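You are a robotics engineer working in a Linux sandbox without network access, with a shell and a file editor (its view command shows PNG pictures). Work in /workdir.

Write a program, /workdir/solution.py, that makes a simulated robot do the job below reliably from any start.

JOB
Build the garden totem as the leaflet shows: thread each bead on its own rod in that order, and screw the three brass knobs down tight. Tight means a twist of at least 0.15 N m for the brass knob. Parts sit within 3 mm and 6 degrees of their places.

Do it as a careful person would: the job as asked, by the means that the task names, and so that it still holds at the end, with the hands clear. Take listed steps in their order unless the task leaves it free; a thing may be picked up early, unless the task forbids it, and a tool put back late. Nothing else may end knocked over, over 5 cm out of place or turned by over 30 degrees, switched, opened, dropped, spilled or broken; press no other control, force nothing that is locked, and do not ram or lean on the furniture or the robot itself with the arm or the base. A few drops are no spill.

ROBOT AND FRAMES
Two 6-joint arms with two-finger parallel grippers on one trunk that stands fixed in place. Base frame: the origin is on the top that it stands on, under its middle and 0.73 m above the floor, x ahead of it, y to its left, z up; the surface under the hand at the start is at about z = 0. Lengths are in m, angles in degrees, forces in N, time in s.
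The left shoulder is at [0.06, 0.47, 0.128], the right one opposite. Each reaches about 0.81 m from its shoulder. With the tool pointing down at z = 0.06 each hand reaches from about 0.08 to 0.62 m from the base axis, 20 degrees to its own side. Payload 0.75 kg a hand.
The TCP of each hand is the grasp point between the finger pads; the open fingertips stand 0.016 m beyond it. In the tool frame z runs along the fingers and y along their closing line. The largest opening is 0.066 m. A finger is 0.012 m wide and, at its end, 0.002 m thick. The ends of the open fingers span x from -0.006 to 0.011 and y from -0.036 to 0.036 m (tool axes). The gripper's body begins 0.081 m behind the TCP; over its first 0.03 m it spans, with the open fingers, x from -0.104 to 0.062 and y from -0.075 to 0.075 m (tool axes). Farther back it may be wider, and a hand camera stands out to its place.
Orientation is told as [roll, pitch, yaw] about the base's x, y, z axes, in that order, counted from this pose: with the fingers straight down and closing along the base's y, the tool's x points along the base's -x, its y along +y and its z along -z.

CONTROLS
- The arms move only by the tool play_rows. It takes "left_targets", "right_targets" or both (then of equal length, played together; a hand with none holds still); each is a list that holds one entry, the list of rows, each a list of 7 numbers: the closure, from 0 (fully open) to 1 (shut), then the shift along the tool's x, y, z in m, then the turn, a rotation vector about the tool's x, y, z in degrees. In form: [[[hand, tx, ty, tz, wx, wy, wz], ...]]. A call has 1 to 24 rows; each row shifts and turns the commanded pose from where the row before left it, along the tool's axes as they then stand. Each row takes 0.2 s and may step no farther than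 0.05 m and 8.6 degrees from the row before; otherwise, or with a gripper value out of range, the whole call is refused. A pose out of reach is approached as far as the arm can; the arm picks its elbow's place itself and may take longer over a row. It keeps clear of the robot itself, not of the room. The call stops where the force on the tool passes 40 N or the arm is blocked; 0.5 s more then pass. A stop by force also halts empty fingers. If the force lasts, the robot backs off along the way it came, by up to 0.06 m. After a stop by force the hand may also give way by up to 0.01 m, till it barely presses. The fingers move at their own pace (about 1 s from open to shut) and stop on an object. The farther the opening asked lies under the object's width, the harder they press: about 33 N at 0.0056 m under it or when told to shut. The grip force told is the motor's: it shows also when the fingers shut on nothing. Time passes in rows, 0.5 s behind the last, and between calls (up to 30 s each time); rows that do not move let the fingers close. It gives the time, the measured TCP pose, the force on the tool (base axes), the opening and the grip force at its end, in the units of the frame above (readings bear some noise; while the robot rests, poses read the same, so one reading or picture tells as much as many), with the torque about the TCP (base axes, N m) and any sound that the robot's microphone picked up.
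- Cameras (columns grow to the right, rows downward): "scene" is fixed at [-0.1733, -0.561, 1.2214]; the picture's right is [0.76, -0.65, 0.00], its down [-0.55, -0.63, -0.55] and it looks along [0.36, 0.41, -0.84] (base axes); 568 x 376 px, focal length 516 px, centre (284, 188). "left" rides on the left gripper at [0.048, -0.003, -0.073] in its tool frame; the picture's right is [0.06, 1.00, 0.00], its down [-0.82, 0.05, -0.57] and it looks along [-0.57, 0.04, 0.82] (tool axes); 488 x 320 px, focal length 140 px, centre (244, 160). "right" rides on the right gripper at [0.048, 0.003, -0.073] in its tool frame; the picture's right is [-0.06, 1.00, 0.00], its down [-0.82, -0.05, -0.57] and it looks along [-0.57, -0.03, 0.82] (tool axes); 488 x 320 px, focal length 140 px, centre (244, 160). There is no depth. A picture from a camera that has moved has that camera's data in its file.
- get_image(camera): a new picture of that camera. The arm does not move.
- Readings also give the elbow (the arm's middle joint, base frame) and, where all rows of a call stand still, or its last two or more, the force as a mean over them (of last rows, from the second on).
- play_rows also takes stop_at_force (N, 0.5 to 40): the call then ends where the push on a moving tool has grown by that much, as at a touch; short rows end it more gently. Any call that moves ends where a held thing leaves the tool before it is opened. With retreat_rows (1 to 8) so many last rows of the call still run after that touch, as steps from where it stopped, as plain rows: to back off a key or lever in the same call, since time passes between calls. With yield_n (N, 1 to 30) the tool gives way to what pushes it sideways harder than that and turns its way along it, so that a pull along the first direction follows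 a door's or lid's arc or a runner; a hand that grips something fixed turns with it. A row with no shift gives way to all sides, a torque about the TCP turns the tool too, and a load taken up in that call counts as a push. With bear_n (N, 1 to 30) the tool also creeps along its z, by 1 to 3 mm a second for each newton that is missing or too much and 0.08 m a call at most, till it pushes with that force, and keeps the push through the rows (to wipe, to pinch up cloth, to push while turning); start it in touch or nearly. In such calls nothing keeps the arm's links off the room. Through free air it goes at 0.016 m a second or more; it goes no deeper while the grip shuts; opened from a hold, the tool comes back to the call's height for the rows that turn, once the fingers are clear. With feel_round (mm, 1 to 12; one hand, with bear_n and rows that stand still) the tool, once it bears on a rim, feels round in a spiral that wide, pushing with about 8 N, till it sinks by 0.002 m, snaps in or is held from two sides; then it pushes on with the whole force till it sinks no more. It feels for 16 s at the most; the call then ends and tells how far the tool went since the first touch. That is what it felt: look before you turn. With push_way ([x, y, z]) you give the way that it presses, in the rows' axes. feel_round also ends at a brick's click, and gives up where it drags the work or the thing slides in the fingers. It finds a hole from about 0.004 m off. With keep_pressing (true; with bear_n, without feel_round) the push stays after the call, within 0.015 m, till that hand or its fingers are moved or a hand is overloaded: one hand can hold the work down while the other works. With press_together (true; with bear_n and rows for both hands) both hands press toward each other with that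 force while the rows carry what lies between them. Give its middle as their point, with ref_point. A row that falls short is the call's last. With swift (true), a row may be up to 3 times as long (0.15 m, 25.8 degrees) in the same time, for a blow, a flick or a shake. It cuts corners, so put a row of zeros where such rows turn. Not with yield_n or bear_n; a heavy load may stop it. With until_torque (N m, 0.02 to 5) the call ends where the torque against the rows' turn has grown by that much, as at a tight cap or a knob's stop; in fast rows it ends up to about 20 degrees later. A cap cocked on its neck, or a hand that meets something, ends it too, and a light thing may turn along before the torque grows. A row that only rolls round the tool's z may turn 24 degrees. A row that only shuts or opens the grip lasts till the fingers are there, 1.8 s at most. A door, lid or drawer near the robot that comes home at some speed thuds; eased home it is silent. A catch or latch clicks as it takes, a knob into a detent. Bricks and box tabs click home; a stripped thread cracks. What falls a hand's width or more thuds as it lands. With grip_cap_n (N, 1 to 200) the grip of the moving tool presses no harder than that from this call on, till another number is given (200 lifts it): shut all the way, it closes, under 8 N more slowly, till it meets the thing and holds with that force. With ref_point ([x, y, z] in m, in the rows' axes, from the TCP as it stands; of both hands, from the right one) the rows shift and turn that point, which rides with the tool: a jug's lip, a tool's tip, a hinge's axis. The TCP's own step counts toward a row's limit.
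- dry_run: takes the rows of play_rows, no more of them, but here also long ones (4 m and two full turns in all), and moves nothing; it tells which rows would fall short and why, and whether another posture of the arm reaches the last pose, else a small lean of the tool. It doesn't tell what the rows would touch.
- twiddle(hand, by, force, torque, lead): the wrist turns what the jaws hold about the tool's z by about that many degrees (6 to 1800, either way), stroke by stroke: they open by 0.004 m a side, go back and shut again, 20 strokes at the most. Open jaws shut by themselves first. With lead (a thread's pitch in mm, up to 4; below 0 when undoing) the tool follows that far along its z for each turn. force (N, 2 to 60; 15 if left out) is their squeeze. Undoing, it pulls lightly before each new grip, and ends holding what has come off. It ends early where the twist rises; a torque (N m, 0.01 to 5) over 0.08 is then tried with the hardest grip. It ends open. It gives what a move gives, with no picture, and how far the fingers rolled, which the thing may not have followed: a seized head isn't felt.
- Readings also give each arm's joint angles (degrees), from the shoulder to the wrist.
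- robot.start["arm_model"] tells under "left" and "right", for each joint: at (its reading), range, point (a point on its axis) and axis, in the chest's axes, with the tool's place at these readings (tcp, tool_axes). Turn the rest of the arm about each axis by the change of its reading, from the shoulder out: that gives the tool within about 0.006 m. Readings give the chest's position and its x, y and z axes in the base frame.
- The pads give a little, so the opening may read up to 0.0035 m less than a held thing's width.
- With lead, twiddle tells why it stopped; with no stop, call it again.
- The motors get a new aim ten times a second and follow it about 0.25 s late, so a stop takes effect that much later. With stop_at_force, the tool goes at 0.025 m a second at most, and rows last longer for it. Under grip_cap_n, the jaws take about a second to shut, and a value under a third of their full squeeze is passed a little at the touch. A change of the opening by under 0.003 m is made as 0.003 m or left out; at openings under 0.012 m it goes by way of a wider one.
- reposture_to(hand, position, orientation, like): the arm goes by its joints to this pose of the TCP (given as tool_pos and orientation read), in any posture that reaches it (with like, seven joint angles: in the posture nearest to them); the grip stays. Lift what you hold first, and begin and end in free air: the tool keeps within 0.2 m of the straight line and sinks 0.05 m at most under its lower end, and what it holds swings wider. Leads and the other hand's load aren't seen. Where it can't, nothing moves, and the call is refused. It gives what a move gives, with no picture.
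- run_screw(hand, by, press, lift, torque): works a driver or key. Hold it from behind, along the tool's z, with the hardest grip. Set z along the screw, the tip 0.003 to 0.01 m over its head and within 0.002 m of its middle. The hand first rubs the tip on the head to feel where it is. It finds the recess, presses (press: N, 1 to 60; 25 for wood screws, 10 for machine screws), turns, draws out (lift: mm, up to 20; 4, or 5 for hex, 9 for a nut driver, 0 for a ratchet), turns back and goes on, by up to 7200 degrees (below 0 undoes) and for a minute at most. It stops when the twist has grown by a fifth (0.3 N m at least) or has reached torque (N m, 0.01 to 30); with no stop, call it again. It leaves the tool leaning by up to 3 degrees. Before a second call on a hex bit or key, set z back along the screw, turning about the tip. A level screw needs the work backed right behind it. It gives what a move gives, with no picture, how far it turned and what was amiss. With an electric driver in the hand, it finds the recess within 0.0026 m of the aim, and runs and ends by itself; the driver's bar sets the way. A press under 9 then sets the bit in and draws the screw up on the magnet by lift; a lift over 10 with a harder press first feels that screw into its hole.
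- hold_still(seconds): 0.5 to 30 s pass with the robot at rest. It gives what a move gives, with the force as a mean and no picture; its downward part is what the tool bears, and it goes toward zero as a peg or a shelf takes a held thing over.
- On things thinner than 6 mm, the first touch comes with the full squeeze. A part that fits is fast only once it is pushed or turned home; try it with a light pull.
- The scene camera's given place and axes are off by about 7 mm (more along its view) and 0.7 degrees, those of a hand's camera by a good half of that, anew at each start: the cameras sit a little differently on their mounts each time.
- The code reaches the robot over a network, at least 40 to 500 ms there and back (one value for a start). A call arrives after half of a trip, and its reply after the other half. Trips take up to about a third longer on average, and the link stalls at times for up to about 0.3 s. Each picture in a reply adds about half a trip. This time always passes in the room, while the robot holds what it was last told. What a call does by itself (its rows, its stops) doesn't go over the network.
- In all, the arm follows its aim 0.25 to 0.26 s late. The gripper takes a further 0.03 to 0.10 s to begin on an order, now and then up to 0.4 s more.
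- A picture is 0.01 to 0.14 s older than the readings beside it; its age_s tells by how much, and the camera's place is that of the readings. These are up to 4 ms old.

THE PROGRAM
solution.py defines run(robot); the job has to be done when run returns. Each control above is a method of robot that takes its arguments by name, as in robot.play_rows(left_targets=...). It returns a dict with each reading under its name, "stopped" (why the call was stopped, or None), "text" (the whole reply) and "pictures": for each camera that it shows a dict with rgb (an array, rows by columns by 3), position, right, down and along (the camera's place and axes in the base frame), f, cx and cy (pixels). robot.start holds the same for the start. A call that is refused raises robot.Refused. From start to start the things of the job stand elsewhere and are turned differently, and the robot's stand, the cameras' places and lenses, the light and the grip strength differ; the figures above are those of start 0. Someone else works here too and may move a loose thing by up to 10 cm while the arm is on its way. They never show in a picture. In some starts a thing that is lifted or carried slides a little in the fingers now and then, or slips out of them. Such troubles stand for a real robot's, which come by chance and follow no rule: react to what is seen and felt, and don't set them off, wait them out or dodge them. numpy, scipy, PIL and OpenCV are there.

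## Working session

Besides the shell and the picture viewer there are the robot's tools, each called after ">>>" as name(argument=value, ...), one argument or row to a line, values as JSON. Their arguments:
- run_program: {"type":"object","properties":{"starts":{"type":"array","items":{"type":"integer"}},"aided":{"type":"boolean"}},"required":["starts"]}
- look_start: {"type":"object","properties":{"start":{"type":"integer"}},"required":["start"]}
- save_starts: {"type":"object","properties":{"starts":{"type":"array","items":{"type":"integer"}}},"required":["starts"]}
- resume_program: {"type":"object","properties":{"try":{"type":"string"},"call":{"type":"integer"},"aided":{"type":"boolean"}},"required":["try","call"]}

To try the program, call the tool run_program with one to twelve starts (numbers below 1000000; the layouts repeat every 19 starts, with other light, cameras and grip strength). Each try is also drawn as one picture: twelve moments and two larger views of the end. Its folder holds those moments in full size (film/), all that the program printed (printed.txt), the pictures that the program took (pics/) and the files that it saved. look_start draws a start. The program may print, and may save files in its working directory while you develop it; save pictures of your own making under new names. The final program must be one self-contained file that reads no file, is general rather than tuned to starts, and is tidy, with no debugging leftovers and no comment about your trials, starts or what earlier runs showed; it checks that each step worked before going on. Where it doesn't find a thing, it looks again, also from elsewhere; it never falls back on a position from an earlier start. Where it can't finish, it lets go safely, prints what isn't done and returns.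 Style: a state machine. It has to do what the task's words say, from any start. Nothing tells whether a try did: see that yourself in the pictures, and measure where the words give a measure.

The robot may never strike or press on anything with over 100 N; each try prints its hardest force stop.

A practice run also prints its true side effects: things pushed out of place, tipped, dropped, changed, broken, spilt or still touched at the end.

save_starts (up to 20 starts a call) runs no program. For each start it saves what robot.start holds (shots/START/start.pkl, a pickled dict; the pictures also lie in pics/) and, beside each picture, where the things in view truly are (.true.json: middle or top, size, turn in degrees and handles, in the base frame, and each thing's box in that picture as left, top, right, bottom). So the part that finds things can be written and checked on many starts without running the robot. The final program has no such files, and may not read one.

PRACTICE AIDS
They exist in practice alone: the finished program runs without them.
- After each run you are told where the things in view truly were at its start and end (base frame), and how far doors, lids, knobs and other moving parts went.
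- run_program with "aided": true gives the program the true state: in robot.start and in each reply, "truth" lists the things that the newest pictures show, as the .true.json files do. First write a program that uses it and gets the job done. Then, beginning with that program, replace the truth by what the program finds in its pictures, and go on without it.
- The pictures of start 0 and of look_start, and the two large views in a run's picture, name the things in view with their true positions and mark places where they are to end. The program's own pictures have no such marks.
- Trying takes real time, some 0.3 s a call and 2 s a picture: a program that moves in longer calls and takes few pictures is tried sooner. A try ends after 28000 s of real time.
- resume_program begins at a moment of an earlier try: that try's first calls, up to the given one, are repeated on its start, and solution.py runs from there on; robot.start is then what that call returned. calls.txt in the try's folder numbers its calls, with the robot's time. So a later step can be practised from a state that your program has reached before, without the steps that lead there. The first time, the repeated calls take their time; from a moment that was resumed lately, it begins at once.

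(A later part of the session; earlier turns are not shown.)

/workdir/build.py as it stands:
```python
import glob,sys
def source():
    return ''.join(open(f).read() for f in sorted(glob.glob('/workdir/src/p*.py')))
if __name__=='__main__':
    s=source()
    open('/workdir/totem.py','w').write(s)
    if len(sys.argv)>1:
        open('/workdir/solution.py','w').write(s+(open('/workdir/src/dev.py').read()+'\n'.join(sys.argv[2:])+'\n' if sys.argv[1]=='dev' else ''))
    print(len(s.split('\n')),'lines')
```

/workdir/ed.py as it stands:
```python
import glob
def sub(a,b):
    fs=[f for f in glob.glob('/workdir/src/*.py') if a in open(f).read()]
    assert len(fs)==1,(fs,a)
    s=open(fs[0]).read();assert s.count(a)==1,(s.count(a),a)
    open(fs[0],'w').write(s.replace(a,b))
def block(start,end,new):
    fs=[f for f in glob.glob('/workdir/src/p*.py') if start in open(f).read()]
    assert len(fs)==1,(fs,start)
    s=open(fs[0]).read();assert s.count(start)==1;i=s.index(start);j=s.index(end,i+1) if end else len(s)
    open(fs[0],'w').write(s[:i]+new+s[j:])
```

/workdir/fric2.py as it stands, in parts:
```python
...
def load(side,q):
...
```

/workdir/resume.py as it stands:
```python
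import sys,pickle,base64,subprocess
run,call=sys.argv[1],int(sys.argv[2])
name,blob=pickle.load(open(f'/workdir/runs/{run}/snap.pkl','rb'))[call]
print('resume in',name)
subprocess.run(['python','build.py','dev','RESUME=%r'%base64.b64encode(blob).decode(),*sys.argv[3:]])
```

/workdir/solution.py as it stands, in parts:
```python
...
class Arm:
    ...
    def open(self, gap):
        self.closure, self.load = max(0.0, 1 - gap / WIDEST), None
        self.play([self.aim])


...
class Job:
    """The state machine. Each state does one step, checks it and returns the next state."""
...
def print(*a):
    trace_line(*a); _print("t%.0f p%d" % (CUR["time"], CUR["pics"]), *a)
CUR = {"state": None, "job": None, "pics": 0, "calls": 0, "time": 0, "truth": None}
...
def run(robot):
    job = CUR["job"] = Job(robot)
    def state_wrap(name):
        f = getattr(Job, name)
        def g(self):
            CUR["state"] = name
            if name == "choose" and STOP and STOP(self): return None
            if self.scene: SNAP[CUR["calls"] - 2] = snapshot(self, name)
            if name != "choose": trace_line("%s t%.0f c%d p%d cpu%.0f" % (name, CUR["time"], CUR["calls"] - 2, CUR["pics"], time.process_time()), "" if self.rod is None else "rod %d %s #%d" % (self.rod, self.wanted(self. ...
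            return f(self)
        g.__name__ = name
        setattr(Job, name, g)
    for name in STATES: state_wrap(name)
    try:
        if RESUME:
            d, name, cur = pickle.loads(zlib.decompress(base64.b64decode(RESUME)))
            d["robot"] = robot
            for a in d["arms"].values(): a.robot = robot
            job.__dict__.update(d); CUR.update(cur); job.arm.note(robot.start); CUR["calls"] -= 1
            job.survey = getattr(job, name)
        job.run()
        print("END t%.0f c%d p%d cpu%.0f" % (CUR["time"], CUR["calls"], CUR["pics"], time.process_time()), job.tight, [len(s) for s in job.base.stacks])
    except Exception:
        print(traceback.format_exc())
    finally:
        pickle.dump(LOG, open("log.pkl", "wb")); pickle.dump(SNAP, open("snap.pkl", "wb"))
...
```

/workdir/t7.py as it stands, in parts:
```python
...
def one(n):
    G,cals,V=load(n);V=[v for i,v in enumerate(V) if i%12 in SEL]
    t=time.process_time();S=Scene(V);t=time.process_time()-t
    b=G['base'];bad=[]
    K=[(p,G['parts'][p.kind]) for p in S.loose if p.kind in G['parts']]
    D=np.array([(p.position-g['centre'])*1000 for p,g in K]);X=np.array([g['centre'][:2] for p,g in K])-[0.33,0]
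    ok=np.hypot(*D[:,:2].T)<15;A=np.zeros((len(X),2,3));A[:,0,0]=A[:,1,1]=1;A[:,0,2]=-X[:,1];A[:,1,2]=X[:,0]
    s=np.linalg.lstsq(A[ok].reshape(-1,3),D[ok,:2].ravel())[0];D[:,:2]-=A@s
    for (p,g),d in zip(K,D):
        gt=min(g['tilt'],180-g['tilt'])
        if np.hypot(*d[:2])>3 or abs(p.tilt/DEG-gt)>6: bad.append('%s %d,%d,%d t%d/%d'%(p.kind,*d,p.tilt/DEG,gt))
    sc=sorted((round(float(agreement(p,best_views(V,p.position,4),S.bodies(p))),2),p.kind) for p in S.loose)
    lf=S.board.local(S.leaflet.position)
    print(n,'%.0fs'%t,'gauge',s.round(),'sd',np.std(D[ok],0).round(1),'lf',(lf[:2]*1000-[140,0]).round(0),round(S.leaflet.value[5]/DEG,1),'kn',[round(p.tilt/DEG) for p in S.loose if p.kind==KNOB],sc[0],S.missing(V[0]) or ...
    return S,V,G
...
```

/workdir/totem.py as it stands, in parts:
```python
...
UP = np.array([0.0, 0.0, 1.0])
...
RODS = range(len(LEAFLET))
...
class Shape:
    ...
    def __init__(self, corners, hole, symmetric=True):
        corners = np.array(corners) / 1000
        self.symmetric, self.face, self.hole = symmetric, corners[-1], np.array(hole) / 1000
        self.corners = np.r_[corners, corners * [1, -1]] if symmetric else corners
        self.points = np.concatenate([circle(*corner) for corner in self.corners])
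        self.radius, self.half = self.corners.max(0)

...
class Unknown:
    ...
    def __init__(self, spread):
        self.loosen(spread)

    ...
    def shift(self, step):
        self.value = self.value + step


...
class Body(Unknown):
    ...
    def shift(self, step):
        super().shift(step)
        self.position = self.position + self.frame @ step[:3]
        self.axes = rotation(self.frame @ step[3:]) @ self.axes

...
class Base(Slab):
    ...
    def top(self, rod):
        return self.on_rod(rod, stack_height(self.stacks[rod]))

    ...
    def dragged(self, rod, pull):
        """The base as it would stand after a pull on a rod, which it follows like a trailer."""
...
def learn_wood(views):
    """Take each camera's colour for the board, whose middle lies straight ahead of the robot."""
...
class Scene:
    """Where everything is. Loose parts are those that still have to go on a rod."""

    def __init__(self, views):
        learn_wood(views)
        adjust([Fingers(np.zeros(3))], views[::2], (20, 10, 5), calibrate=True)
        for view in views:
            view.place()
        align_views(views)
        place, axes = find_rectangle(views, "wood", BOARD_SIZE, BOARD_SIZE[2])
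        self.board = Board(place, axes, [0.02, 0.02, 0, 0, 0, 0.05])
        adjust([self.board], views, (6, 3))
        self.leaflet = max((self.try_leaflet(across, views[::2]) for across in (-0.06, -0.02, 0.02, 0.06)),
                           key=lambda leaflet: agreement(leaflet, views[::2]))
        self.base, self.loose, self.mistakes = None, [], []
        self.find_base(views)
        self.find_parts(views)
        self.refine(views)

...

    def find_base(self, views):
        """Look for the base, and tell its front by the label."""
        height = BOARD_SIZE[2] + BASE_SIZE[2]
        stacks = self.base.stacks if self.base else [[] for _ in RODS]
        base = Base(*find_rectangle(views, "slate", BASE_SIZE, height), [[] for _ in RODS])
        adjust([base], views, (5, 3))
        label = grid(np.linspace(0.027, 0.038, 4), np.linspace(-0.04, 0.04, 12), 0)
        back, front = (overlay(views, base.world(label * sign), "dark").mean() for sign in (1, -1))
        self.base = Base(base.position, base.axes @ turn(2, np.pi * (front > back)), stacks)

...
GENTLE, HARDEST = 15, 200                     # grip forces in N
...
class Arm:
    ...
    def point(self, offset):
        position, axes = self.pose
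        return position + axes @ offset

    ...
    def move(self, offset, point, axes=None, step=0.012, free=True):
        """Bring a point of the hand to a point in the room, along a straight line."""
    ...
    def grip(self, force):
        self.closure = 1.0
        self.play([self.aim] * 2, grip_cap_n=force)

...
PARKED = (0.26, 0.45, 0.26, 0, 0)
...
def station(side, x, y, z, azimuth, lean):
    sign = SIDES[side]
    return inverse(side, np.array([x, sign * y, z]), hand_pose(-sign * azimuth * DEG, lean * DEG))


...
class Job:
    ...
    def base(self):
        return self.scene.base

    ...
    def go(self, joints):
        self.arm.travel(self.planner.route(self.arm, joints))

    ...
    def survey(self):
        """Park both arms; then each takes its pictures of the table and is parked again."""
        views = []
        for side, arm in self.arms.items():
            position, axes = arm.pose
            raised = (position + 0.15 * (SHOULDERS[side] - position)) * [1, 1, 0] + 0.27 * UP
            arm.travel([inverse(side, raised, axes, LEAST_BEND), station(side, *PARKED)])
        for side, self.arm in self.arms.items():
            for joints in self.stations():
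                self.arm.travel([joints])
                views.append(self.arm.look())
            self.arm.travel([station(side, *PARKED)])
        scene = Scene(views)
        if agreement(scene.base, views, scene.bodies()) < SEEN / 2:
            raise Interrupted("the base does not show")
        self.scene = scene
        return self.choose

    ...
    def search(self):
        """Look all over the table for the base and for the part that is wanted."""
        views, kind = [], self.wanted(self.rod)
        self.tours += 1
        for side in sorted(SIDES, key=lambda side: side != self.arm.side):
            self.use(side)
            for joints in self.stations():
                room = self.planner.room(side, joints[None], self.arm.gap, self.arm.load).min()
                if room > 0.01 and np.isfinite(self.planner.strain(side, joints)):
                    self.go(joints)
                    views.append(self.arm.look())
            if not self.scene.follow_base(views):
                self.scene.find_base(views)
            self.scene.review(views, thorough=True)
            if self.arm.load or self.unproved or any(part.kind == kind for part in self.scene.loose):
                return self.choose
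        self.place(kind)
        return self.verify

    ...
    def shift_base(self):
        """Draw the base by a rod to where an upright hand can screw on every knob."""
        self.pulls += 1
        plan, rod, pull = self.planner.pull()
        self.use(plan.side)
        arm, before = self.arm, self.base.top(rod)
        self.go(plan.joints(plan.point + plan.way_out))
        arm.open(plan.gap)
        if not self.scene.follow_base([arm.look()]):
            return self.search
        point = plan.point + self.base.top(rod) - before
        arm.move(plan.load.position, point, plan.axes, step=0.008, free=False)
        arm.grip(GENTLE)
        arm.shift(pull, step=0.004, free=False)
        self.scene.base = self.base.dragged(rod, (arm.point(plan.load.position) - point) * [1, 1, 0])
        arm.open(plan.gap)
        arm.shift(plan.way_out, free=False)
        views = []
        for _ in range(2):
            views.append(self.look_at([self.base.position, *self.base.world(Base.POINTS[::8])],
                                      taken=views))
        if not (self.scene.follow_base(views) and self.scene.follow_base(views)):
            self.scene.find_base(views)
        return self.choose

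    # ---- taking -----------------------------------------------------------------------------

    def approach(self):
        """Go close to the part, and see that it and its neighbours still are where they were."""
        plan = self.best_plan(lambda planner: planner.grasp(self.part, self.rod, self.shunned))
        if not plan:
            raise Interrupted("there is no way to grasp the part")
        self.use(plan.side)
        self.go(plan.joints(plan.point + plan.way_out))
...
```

>>> run_program(
  starts=[7,11],
  aided=true,
)

```text
start 7: the program ran to its end; ended at 84 s after 48 calls; force stops 0; side effects: none; picture: runs/025_start7/film.png
truly, at the start (base frame, m): totem base middle [0.204, 0.024, 0.1], turned -170.0 degrees; disc bead middle [0.3, 0.349, 0.021], turned 90.0 degrees; round bead middle [0.242, -0.358, 0.026], turned 109.0 degrees; tapered bead middle [0.149, -0.247, 0.018], turned -171.0 degrees; disc bead middle [0.418, 0.38, 0.021], turned -131.0 degrees; barrel bead middle [0.18, 0.185, 0.025], turned 60.0 degrees; barrel bead middle [0.228, 0.244, 0.025], turned -18.0 degrees; disc bead middle [0.374, -0.138, 0.021], turned 124.0 degrees; round bead middle [0.37, -0.348, 0.026], turned -155.0 degrees; tapered bead middle [0.198, 0.356, 0.024], turned -79.0 degrees; disc bead middle [0.39, -0.279, 0.021], turned 89.0 degrees; round bead middle [0.282, -0.24, 0.026], turned 116.0 degrees; round bead middle [0.303, 0.242, 0.026], turned -177.0 degrees; disc bead middle [0.3, 0.185, 0.021], turned 90.0 degrees; tapered bead middle [0.251, -0.154, 0.024], turned 44.0 degrees; barrel bead middle [0.3, -0.319, 0.025], turned 90.0 degrees
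truly, at the end (base frame, m): totem base middle [0.204, 0.024, 0.1], turned -170.0 degrees; disc bead middle [0.3, 0.349, 0.021], turned 90.0 degrees; round bead middle [0.242, -0.358, 0.026], turned 109.0 degrees; tapered bead middle [0.149, -0.247, 0.018], turned -171.0 degrees; disc bead middle [0.418, 0.38, 0.021], turned -131.0 degrees; barrel bead middle [0.18, 0.185, 0.025], turned 60.0 degrees; barrel bead middle [0.228, 0.244, 0.025], turned -18.0 degrees; disc bead middle [0.374, -0.138, 0.021], turned 124.0 degrees; round bead middle [0.37, -0.348, 0.026], turned -155.0 degrees; tapered bead middle [0.198, 0.356, 0.024], turned -79.0 degrees; disc bead middle [0.39, -0.279, 0.021], turned 89.0 degrees; round bead middle [0.282, -0.24, 0.026], turned 116.0 degrees; round bead middle [0.303, 0.242, 0.026], turned -177.0 degrees; disc bead middle [0.3, 0.185, 0.021], turned 90.0 degrees; tapered bead middle [0.251, -0.154, 0.024], turned 44.0 degrees; barrel bead middle [0.3, -0.319, 0.025], turned 90.0 degrees
t84 p20 Traceback (most recent call last):
  File "solution.py", line 2061, in run
    job.run()
    ~~~~~~~^^
  File "solution.py", line 1581, in run
    state = state()
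  File "solution.py", line 2048, in g
    if self.scene: SNAP[CUR["calls"] - 2] = snapshot(self, name)
                                            ~~~~~~~~^^^^^^^^^^^^
  File "solution.py", line 2040, in snapshot
    return name, zlib.compress(pickle.dumps((d, name, dict(pics=CUR["pics"], calls=CUR["calls"]))), 1)
                               ~~~~~~~~~~~~^^^^^^^^^^^^^^^^^^^^^^^^^^^^^^^^^^^^^^^^^^^^^^^^^^^^^^^
_pickle.PicklingError: Can't pickle <class '<run_path>.Arm'>: import of module '<run_path>' failed

start 11: the program ran to its end; ended at 92 s after 48 calls; force stops 0; side effects: none; picture: runs/025_start11/film.png
truly, at the start (base frame, m): totem base middle [0.217, 0.024, 0.101], turned 42.0 degrees; disc bead middle [0.3, 0.349, 0.021], turned 90.0 degrees; round bead middle [0.199, -0.393, 0.014], turned 164.0 degrees; tapered bead middle [0.134, -0.316, 0.012], turned 102.0 degrees; disc bead middle [0.407, 0.346, 0.021], turned -151.0 degrees; barrel bead middle [0.138, 0.262, 0.013], turned -42.0 degrees; barrel bead middle [0.21, 0.267, 0.025], turned 90.0 degrees; disc bead middle [0.419, -0.17, 0.021], turned -156.0 degrees; round bead middle [0.21, -0.155, 0.026], turned 90.0 degrees; tapered bead middle [0.207, 0.379, 0.024], turned -114.0 degrees; disc bead middle [0.365, -0.324, 0.021], turned 10.0 degrees; round bead middle [0.272, -0.304, 0.026], turned 73.0 degrees; round bead middle [0.281, 0.275, 0.026], turned 164.0 degrees; disc bead middle [0.259, 0.186, 0.021], turned -136.0 degrees; tapered bead middle [0.313, -0.234, 0.024], turned 148.0 degrees; barrel bead middle [0.477, -0.311, 0.015], turned -86.0 degrees
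truly, at the end (base frame, m): totem base middle [0.217, 0.024, 0.101], turned 42.0 degrees; disc bead middle [0.3, 0.349, 0.021], turned 90.0 degrees; round bead middle [0.199, -0.393, 0.014], turned 164.0 degrees; tapered bead middle [0.134, -0.316, 0.012], turned 102.0 degrees; disc bead middle [0.407, 0.346, 0.021], turned -151.0 degrees; barrel bead middle [0.138, 0.262, 0.013], turned -42.0 degrees; barrel bead middle [0.21, 0.267, 0.025], turned 90.0 degrees; disc bead middle [0.419, -0.17, 0.021], turned -156.0 degrees; round bead middle [0.21, -0.155, 0.026], turned 90.0 degrees; tapered bead middle [0.207, 0.379, 0.024], turned -114.0 degrees; disc bead middle [0.365, -0.324, 0.021], turned 10.0 degrees; round bead middle [0.272, -0.304, 0.026], turned 73.0 degrees; round bead middle [0.281, 0.275, 0.026], turned 164.0 degrees; disc bead middle [0.259, 0.186, 0.021], turned -136.0 degrees; tapered bead middle [0.313, -0.234, 0.024], turned 148.0 degrees; barrel bead middle [0.477, -0.311, 0.015], turned -86.0 degrees
t92 p20 Traceback (most recent call last):
  File "solution.py", line 2061, in run
    job.run()
    ~~~~~~~^^
  File "solution.py", line 1581, in run
    state = state()
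  File "solution.py", line 2048, in g
    if self.scene: SNAP[CUR["calls"] - 2] = snapshot(self, name)
                                            ~~~~~~~~^^^^^^^^^^^^
  File "solution.py", line 2040, in snapshot
    return name, zlib.compress(pickle.dumps((d, name, dict(pics=CUR["pics"], calls=CUR["calls"]))), 1)
                               ~~~~~~~~~~~~^^^^^^^^^^^^^^^^^^^^^^^^^^^^^^^^^^^^^^^^^^^^^^^^^^^^^^^
_pickle.PicklingError: Can't pickle <class '<run_path>.Arm'>: import of module '<run_path>' failed
```

```bash
cd /workdir && cat > e1.py <<'E'
from ed import *
sub('''    job = CUR["job"] = Job(robot)
''','''    import sys
    if getattr(sys.modules.get(__name__), "Job", None) is not Job:
        sys.modules[__name__] = types.ModuleType("snapshots"); sys.modules[__name__].__dict__.update(globals())
    job = CUR["job"] = Job(robot)
''')
E
python e1.py; python build.py dev 'STOP=lambda j: CUR["pics"]>30'; cat > w3.py <<'E'
import runpy,pickle,types,os
os.chdir('/tmp')
g=runpy.run_path('/workdir/solution.py');g=g['run'].__globals__
G=pickle.load(open('/workdir/gt/3.pkl','rb'))
class R:
    start=G['start']
    class Refused(Exception): pass
def survey(self):
    self.scene=1;print(len(g['snapshot'](self,'choose')[1]));return None
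g['Job'].survey=survey
g['run'](R())
E
python w3.py 2>&1 | head -5
```

```text
1964 lines
6386
t0 p0 Traceback (most recent call last):
  File "/workdir/solution.py", line 2065, in run
    print("END t%.0f c%d p%d cpu%.0f" % (CUR["time"], CUR["calls"], CUR["pics"], time.process_time()), job.tight, [len(s) for s in job.base.stacks])
                                                                                                                                   ^^^^^^^^
```

>>> run_program(
  starts=[7,11],
  aided=true,
)

```text
start 7: the program ran to its end; ended at 264 s after 113 calls; force stops 0; side effects: none; picture: runs/026_start7/film.png
truly, at the start (base frame, m): totem base middle [0.204, 0.024, 0.1], turned -170.0 degrees; disc bead middle [0.3, 0.349, 0.021], turned 90.0 degrees; round bead middle [0.242, -0.358, 0.026], turned 109.0 degrees; tapered bead middle [0.149, -0.247, 0.018], turned -171.0 degrees; disc bead middle [0.418, 0.38, 0.021], turned -131.0 degrees; barrel bead middle [0.18, 0.185, 0.025], turned 60.0 degrees; barrel bead middle [0.228, 0.244, 0.025], turned -18.0 degrees; disc bead middle [0.374, -0.138, 0.021], turned 124.0 degrees; round bead middle [0.37, -0.348, 0.026], turned -155.0 degrees; tapered bead middle [0.198, 0.356, 0.024], turned -79.0 degrees; disc bead middle [0.39, -0.279, 0.021], turned 89.0 degrees; round bead middle [0.282, -0.24, 0.026], turned 116.0 degrees; round bead middle [0.303, 0.242, 0.026], turned -177.0 degrees; disc bead middle [0.3, 0.185, 0.021], turned 90.0 degrees; tapered bead middle [0.251, -0.154, 0.024], turned 44.0 degrees; barrel bead middle [0.3, -0.319, 0.025], turned 90.0 degrees
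truly, at the end (base frame, m): totem base middle [0.264, 0.026, 0.1], turned -177.0 degrees; disc bead middle [0.315, 0.35, 0.021], turned 90.0 degrees; tapered bead middle [0.152, -0.246, 0.014], turned -170.0 degrees; disc bead middle [0.434, 0.381, 0.021], turned -131.0 degrees; barrel bead middle [0.195, 0.186, 0.025], turned 60.0 degrees; barrel bead middle [0.243, 0.245, 0.025], turned -18.0 degrees; round bead middle [0.383, -0.347, 0.026], turned -155.0 degrees; tapered bead middle [0.213, 0.357, 0.024], turned -79.0 degrees; disc bead middle [0.404, -0.278, 0.021], turned 89.0 degrees; round bead middle [0.296, -0.239, 0.026], turned 115.0 degrees; round bead middle [0.318, 0.243, 0.026], turned -177.0 degrees; disc bead middle [0.315, 0.186, 0.021], turned 90.0 degrees; tapered bead middle [0.265, -0.153, 0.024], turned 43.0 degrees; barrel bead middle [0.313, -0.318, 0.025], turned 90.0 degrees; tapered bead middle [0.403, 0.234, 0.024], turned 11.0 degrees; brass knob middle [0.388, 0.124, 0.023], turned -132.0 degrees
t264 p32 END t264 c115 p32 cpu22 set() [0, 0, 0]

start 11: the program ran to its end; ended at 246 s after 103 calls; force stops 0; side effects: none; picture: runs/026_start11/film.png
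truly, at the start (base frame, m): totem base middle [0.217, 0.024, 0.101], turned 42.0 degrees; disc bead middle [0.3, 0.349, 0.021], turned 90.0 degrees; round bead middle [0.199, -0.393, 0.014], turned 164.0 degrees; tapered bead middle [0.134, -0.316, 0.012], turned 102.0 degrees; disc bead middle [0.407, 0.346, 0.021], turned -151.0 degrees; barrel bead middle [0.138, 0.262, 0.013], turned -42.0 degrees; barrel bead middle [0.21, 0.267, 0.025], turned 90.0 degrees; disc bead middle [0.419, -0.17, 0.021], turned -156.0 degrees; round bead middle [0.21, -0.155, 0.026], turned 90.0 degrees; tapered bead middle [0.207, 0.379, 0.024], turned -114.0 degrees; disc bead middle [0.365, -0.324, 0.021], turned 10.0 degrees; round bead middle [0.272, -0.304, 0.026], turned 73.0 degrees; round bead middle [0.281, 0.275, 0.026], turned 164.0 degrees; disc bead middle [0.259, 0.186, 0.021], turned -136.0 degrees; tapered bead middle [0.313, -0.234, 0.024], turned 148.0 degrees; barrel bead middle [0.477, -0.311, 0.015], turned -86.0 degrees
truly, at the end (base frame, m): totem base middle [0.225, 0.013, 0.101], turned 50.0 degrees; disc bead middle [0.174, -0.049, 0.051], turned -26.0 degrees; round bead middle [0.199, -0.393, 0.014], turned 164.0 degrees; tapered bead middle [0.134, -0.316, 0.012], turned 102.0 degrees; disc bead middle [0.407, 0.346, 0.021], turned -151.0 degrees; barrel bead middle [0.138, 0.262, 0.013], turned -42.0 degrees; barrel bead middle [0.225, 0.012, 0.055], turned 66.0 degrees; disc bead middle [0.419, -0.17, 0.021], turned -156.0 degrees; round bead middle [0.21, -0.155, 0.026], turned 90.0 degrees; disc bead middle [0.365, -0.324, 0.021], turned 10.0 degrees; round bead middle [0.272, -0.304, 0.026], turned 74.0 degrees; disc bead middle [0.259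, 0.186, 0.021], turned -135.0 degrees; tapered bead middle [0.313, -0.234, 0.024], turned 148.0 degrees; barrel bead middle [0.477, -0.311, 0.015], turned -86.0 degrees; tapered bead middle [0.39, 0.185, 0.024], turned 90.0 degrees; brass knob middle [0.386, 0.116, 0.023], turned 180.0 degrees
t246 p31 END t246 c105 p31 cpu20 set() [1, 1, 0]
```

```bash
cd /workdir && cat runs/026_start7/trace.txt | cut -c1-140; head -24 runs/026_start11/trace.txt | cut -c1-140
```

```text
survey t0 c0 p0 cpu1 
shift_base t84 c48 p20 cpu19 
     follow_base True 0.51 [-0.3 -0.4 -1.4] [ 0.3 -0.3 -0.3]
     move [-1.2 0.5 -0.4]
     move [-24.5 -8.7 -1.2]
     move [ 0.7 1. -2.7]
     follow_base True 0.53 [ 0.9 -0.6 -2.8] [-0.1 -0.5  0.4]
     follow_base True 0.54 [ 0. -0. -2.7] [-0.1 -0.5 -0. ]
shift_base t142 c64 p23 cpu20 
     follow_base True 0.49 [-1.4 0. -1.9] [ 0.2 -0.7 -0.3]
     move [0.4 0.2 1.1]
     move [-20.4  5.2 -4.4]
     move [-1.7 1.1 -1.1]
     follow_base False 0.24 [0. 0. 0.] [0. 0. 0.]
shift_base t188 c81 p26 cpu21 
     follow_base True 0.52 [ 1.7 0.7 -1. ] [ 0.3 -0.3 -0.3]
     move [-1.1 -0.3 -0.1]
     move [-18.8 -5.6 -0.1]
     move [-0.3 0.8 -1.6]
     follow_base True 0.54 [ 1.1 -0.4 -2.7] [-0.1 -0.5  0.3]
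     follow_base True 0.54 [ 0.  0. -2.8] [-0.1 -0.5 -0. ]
shift_base t227 c97 p29 cpu21 
     follow_base True 0.50 [-1.4 0.1 -1.9] [ 0.2 -0.7 -0.3]
     move [-0.4 0.2 1.1]
     move [-17.3  3.6 -2.9]
     move [-1.6 -0.1 -0.8]
     follow_base True 0.34 [-1.4 -4. -1.9] [ 0.1 -0.7 -5.1]
     follow_base True 0.42 [ 0.1 -1.4 -1.9] [ 0.2 -0.8 -1. ]
END t264 c115 p32 cpu22 set() [0, 0, 0]
survey t0 c0 p0 cpu1 
shift_base t92 c48 p20 cpu16 
     follow_base True 0.52 [-0.  0.7 -0.6] [-0.2  0.2  0. ]
     move [ 1.2 -0.3 -0.7]
     move [-4.4 1.6 0.4]
     move [ 0.9 -2. -0.6]
     follow_base True 0.38 [ 3.1 0.3 -1.3] [-0.3 -0.2 -1.4]
     follow_base True 0.54 [ 1.5 -0.8 -1.1] [ 0.   0.2 -1.4]
approach t146 c63 p23 cpu17 rod 0 green disc #1
     best_plan left cost 2.8 lean 14 slant 14 rod False at [300.8 345.8 21.4] gap 66
     follow_part True 0.78 [-0.7 -0.5 -0.2] at [300. 345.3 21.2]
grasp t162 c68 p24 cpu18 rod 0 green disc #1
     move [-0.9 -1.3 -1.4]
     centre [-0.7 0.4 -2.1]
     move [ 1.3 0.9 -1. ]
inspect t172 c72 p24 cpu18 rod 0 green disc #1
     fit_load 0.63 [ 2. -0.  8.7] tilt -14 (was [3.4 0. 8.7] -14) gap 51.0
     best_plan left cost 2.2 lean 14 slant 14 rod True at [174.7 -50.1 113.1] gap 61
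aim t172 c73 p25 cpu18 rod 0 green disc #1
     fit_load 0.53 [ 1.7 -0.  9. ] tilt -14 (was [ 2. -0.  8.7] -14) gap 51.0
     follow_base True 0.67 [-1.5 -2.2 0.1] [ 0.   0.1 -0. ]
     follow_rod True 0.41 [-0.2 -0.2 -0. ] tip [172.8 -52.6 162.4]
     best_plan left cost 1.9 lean 14 slant 14 rod True at [172.8 -52.5 114.1] gap 61
thread t180 c76 p26 cpu18 rod 0 green disc #1
```

View /workdir/runs/026_start7/film.png

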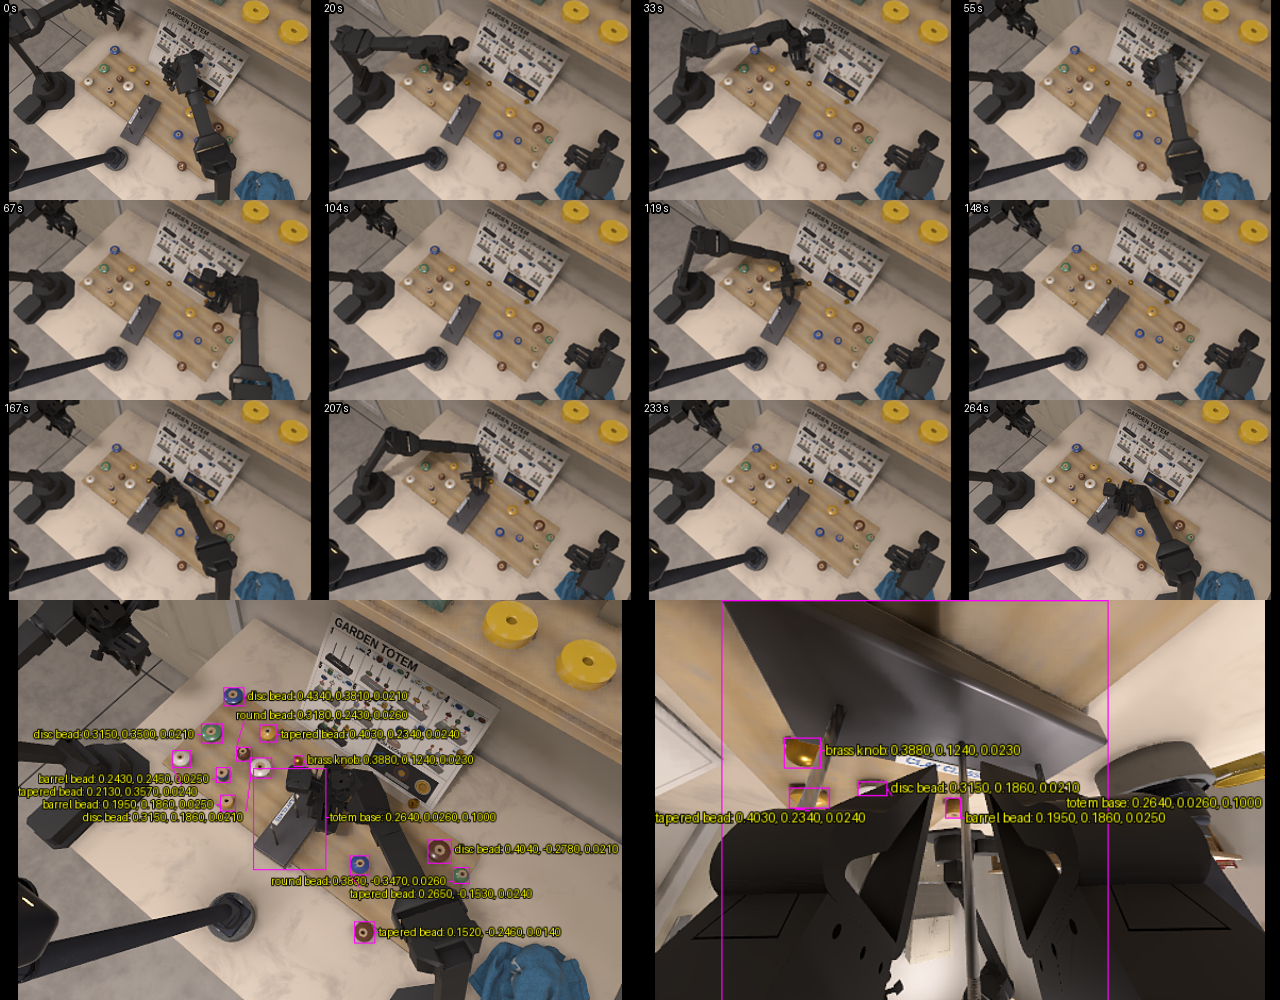

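```bash
cd /workdir && cat > e1.py <<'E'
from ed import *
block('''        point = plan.point + self.base.top(rod) - before
''','''    # ---- taking ---''','''        point = plan.point + self.base.top(rod) - before
        arm.move(plan.load.position, point, plan.axes, step=0.008, free=False)
        arm.grip(HARDEST)
        lead = 0.01 * UP                      # bearing some of its weight keeps the board in place
        for _ in range(3):
            arm.move(plan.load.position, point + pull + lead, plan.axes, step=0.004, free=False)
            short = (point + pull - arm.point(plan.load.position)) * [1, 1, 0]
            if np.linalg.norm(short) < 0.005:
                break
            lead = lead + short
        arm.move(plan.load.position, point + pull - short, plan.axes, free=False)
        self.scene.base = self.base.dragged(rod, pull - short)
        arm.open(plan.gap)
        arm.shift(plan.way_out, free=False)
        self.go(station(arm.side, *PARKED))
        return self.survey

''')
sub("        scene = Scene(views)\n","        scene = Scene(views, self.base.stacks if self.scene else [[] for _ in RODS])\n")
sub('''    def __init__(self, views):
        learn_wood(views)''','''    def __init__(self, views, stacks):
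        learn_wood(views)''')
sub('''        self.base, self.loose, self.mistakes = None, [], []
        self.find_base(views)
''','''        self.loose, self.mistakes = [], []
        self.find_base(views, stacks)
''')
sub('''    def find_base(self, views):''','''    def find_base(self, views, stacks):''')
sub('''        stacks = self.base.stacks if self.base else [[] for _ in RODS]
''','')
sub('''                self.scene.find_base(views)
            self.scene.review''','''                self.scene.find_base(views, self.base.stacks)
            self.scene.review''')
E
python e1.py; sed -i 's/S=Scene(V)/S=Scene(V,[[],[],[]])/' t7.py; python build.py dev
```

```text
1965 lines
```

>>> run_program(
  starts=[7,1],
  aided=true,
)

```text
start 7: the program ran to its end; ended at 1653 s after 871 calls; force stops 0; side effects: none; picture: runs/027_start7/film.png
truly, at the start (base frame, m): totem base middle [0.204, 0.024, 0.1], turned -170.0 degrees; disc bead middle [0.3, 0.349, 0.021], turned 90.0 degrees; round bead middle [0.242, -0.358, 0.026], turned 109.0 degrees; tapered bead middle [0.149, -0.247, 0.018], turned -171.0 degrees; disc bead middle [0.418, 0.38, 0.021], turned -131.0 degrees; barrel bead middle [0.18, 0.185, 0.025], turned 60.0 degrees; barrel bead middle [0.228, 0.244, 0.025], turned -18.0 degrees; disc bead middle [0.374, -0.138, 0.021], turned 124.0 degrees; round bead middle [0.37, -0.348, 0.026], turned -155.0 degrees; tapered bead middle [0.198, 0.356, 0.024], turned -79.0 degrees; disc bead middle [0.39, -0.279, 0.021], turned 89.0 degrees; round bead middle [0.282, -0.24, 0.026], turned 116.0 degrees; round bead middle [0.303, 0.242, 0.026], turned -177.0 degrees; disc bead middle [0.3, 0.185, 0.021], turned 90.0 degrees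; tapered bead middle [0.251, -0.154, 0.024], turned 44.0 degrees; barrel bead middle [0.3, -0.319, 0.025], turned 90.0 degrees
truly, at the end (base frame, m): totem base middle [0.281, 0.028, 0.1], turned -179.0 degrees; disc bead middle [0.362, 0.029, 0.05], turned 52.0 degrees; round bead middle [0.362, 0.029, 0.073], turned 100.0 degrees; tapered bead middle [0.362, 0.03, 0.098], turned 69.0 degrees; disc bead middle [0.361, 0.03, 0.118], turned -148.0 degrees; barrel bead middle [0.361, 0.03, 0.14], turned -168.0 degrees; barrel bead middle [0.282, 0.028, 0.054], turned -27.0 degrees; disc bead middle [0.281, 0.028, 0.075], turned 140.0 degrees; round bead middle [0.281, 0.028, 0.098], turned -115.0 degrees; disc bead middle [0.281, 0.028, 0.143], turned 127.0 degrees; round bead middle [0.28, 0.028, 0.166], turned 127.0 degrees; disc bead middle [0.201, 0.026, 0.077], turned 93.0 degrees; tapered bead middle [0.201, 0.026, 0.097], turned 27.0 degrees; tapered bead middle [0.201, 0.025, 0.146], turned -13.0 degrees; brass knob middle [0.361, 0.03, 0.163], turned 135.0 degrees; brass knob middle [0.468, 0.033, 0.023], turned 122.0 degrees
t734 p88 thread: the part does not go on the rod
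t1154 p128 regrip: the knob is not in the hand as it should be
t1180 p130 regrip: the knob is not in the hand as it should be
t1205 p132 regrip: the knob is not in the hand as it should be
t1244 p136 approach: there is no way to grasp the part
t1258 p138 approach: there is no way to grasp the part
t1270 p140 approach: there is no way to grasp the part
t1282 p142 approach: there is no way to grasp the part
t1295 p144 approach: there is no way to grasp the part
t1308 p146 approach: there is no way to grasp the part
t1320 p148 approach: there is no way to grasp the part
t1333 p150 approach: there is no way to grasp the part
t1346 p152 approach: there is no way to grasp the part
t1360 p154 approach: there is no way to grasp the part
t1372 p156 approach: there is no way to grasp the part
t1385 p158 approach: there is no way to grasp the part
t1397 p160 approach: there is no way to grasp the part
t1411 p162 approach: there is no way to grasp the part
t1423 p164 approach: there is no way to grasp the part
t1437 p166 approach: there is no way to grasp the part
t1449 p168 approach: there is no way to grasp the part
t1463 p170 approach: there is no way to grasp the part
t1476 p172 approach: there is no way to grasp the part
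t1488 p174 approach: there is no way to grasp the part
t1501 p176 approach: there is no way to grasp the part
t1514 p178 approach: there is no way to grasp the part
t1527 p180 approach: there is no way to grasp the part
t1541 p182 approach: there is no way to grasp the part
t1553 p184 approach: there is no way to grasp the part
t1567 p186 approach: there is no way to grasp the part
t1580 p188 approach: there is no way to grasp the part
t1593 p190 approach: there is no way to grasp the part
t1605 p192 approach: there is no way to grasp the part
t1618 p194 approach: there is no way to grasp the part
t1631 p196 approach: there is no way to grasp the part
t1644 p198 approach: there is no way to grasp the part
t1653 p198 Not done: rod 2 from the left still needs its brass knob.
t1653 p198 Not done: rod 3 from the left still needs its brass knob.
t1653 p198 END t1653 c873 p198 cpu83 {0} [6, 6, 5]

start 1: the program ran to its end; ended at 1767 s after 913 calls; force stops 0; side effects: none; picture: runs/027_start1/film.png
truly, at the start (base frame, m): totem base middle [0.28, 0.02, 0.1], turned -177.0 degrees; disc bead middle [0.35, 0.349, 0.021], turned 90.0 degrees; round bead middle [0.193, -0.301, 0.014], turned 153.0 degrees; tapered bead middle [0.282, -0.254, 0.024], turned -164.0 degrees; disc bead middle [0.473, 0.241, 0.021], turned 32.0 degrees; barrel bead middle [0.26, 0.185, 0.025], turned 90.0 degrees; barrel bead middle [0.245, 0.25, 0.025], turned 136.0 degrees; disc bead middle [0.442, -0.114, 0.021], turned 94.0 degrees; round bead middle [0.277, -0.144, 0.026], turned 175.0 degrees; tapered bead middle [0.26, 0.349, 0.024], turned 90.0 degrees; disc bead middle [0.461, -0.285, 0.021], turned 54.0 degrees; round bead middle [0.294, -0.079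, 0.026], turned 115.0 degrees; round bead middle [0.306, 0.264, 0.026], turned -157.0 degrees; disc bead middle [0.431, 0.402, 0.018], turned 46.0 degrees; tapered bead middle [0.354, -0.386, 0.013], turned -167.0 degrees; barrel bead middle [0.35, -0.319, 0.025], turned 90.0 degrees
truly, at the end (base frame, m): totem base middle [0.277, 0.029, 0.1], turned -178.0 degrees; disc bead middle [0.357, 0.031, 0.05], turned 53.0 degrees; round bead middle [0.357, 0.032, 0.073], turned 77.0 degrees; tapered bead middle [0.357, 0.031, 0.098], turned -120.0 degrees; disc bead middle [0.356, 0.032, 0.118], turned 1.0 degrees; barrel bead middle [0.356, 0.031, 0.14], turned 163.0 degrees; barrel bead middle [0.277, 0.029, 0.054], turned 125.0 degrees; disc bead middle [0.278, 0.029, 0.075], turned 106.0 degrees; round bead middle [0.277, 0.029, 0.098], turned -175.0 degrees; tapered bead middle [0.276, 0.03, 0.123], turned 64.0 degrees; disc bead middle [0.276, 0.029, 0.143], turned 92.0 degrees; round bead middle [0.276, 0.029, 0.166], turned 123.0 degrees; round bead middle [0.197, 0.027, 0.054], turned -163.0 degrees; disc bead middle [0.197, 0.027, 0.076], turned 3.0 degrees; tapered bead middle [0.197, 0.027, 0.096], turned 55.0 degrees; barrel bead middle [0.196, 0.027, 0.121], turned -176.0 degrees
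t999 p103 regrip: the knob is not in the hand as it should be
t1029 p105     ! 1028.9 [] stopped in row 13 (left hand): the held thing left the tool; the commanded pose is now the measured one
t1043 p106 regrip: the knob is not in the hand as it should be
t1095 p110 regrip: the knob is not in the hand as it should be
t1134 p113 regrip: the knob is not in the hand as it should be
t1391 p135 regrip: the knob is not in the hand as it should be
t1712 p165 regrip: the knob is not in the hand as it should be
t1742 p167     ! 1742.2 [] stopped in row 9 (left hand): the held thing left the tool; the commanded pose is now the measured one
t1767 p168 END t1767 c915 p168 cpu71 {0, 1, 2} [6, 7, 6]
```

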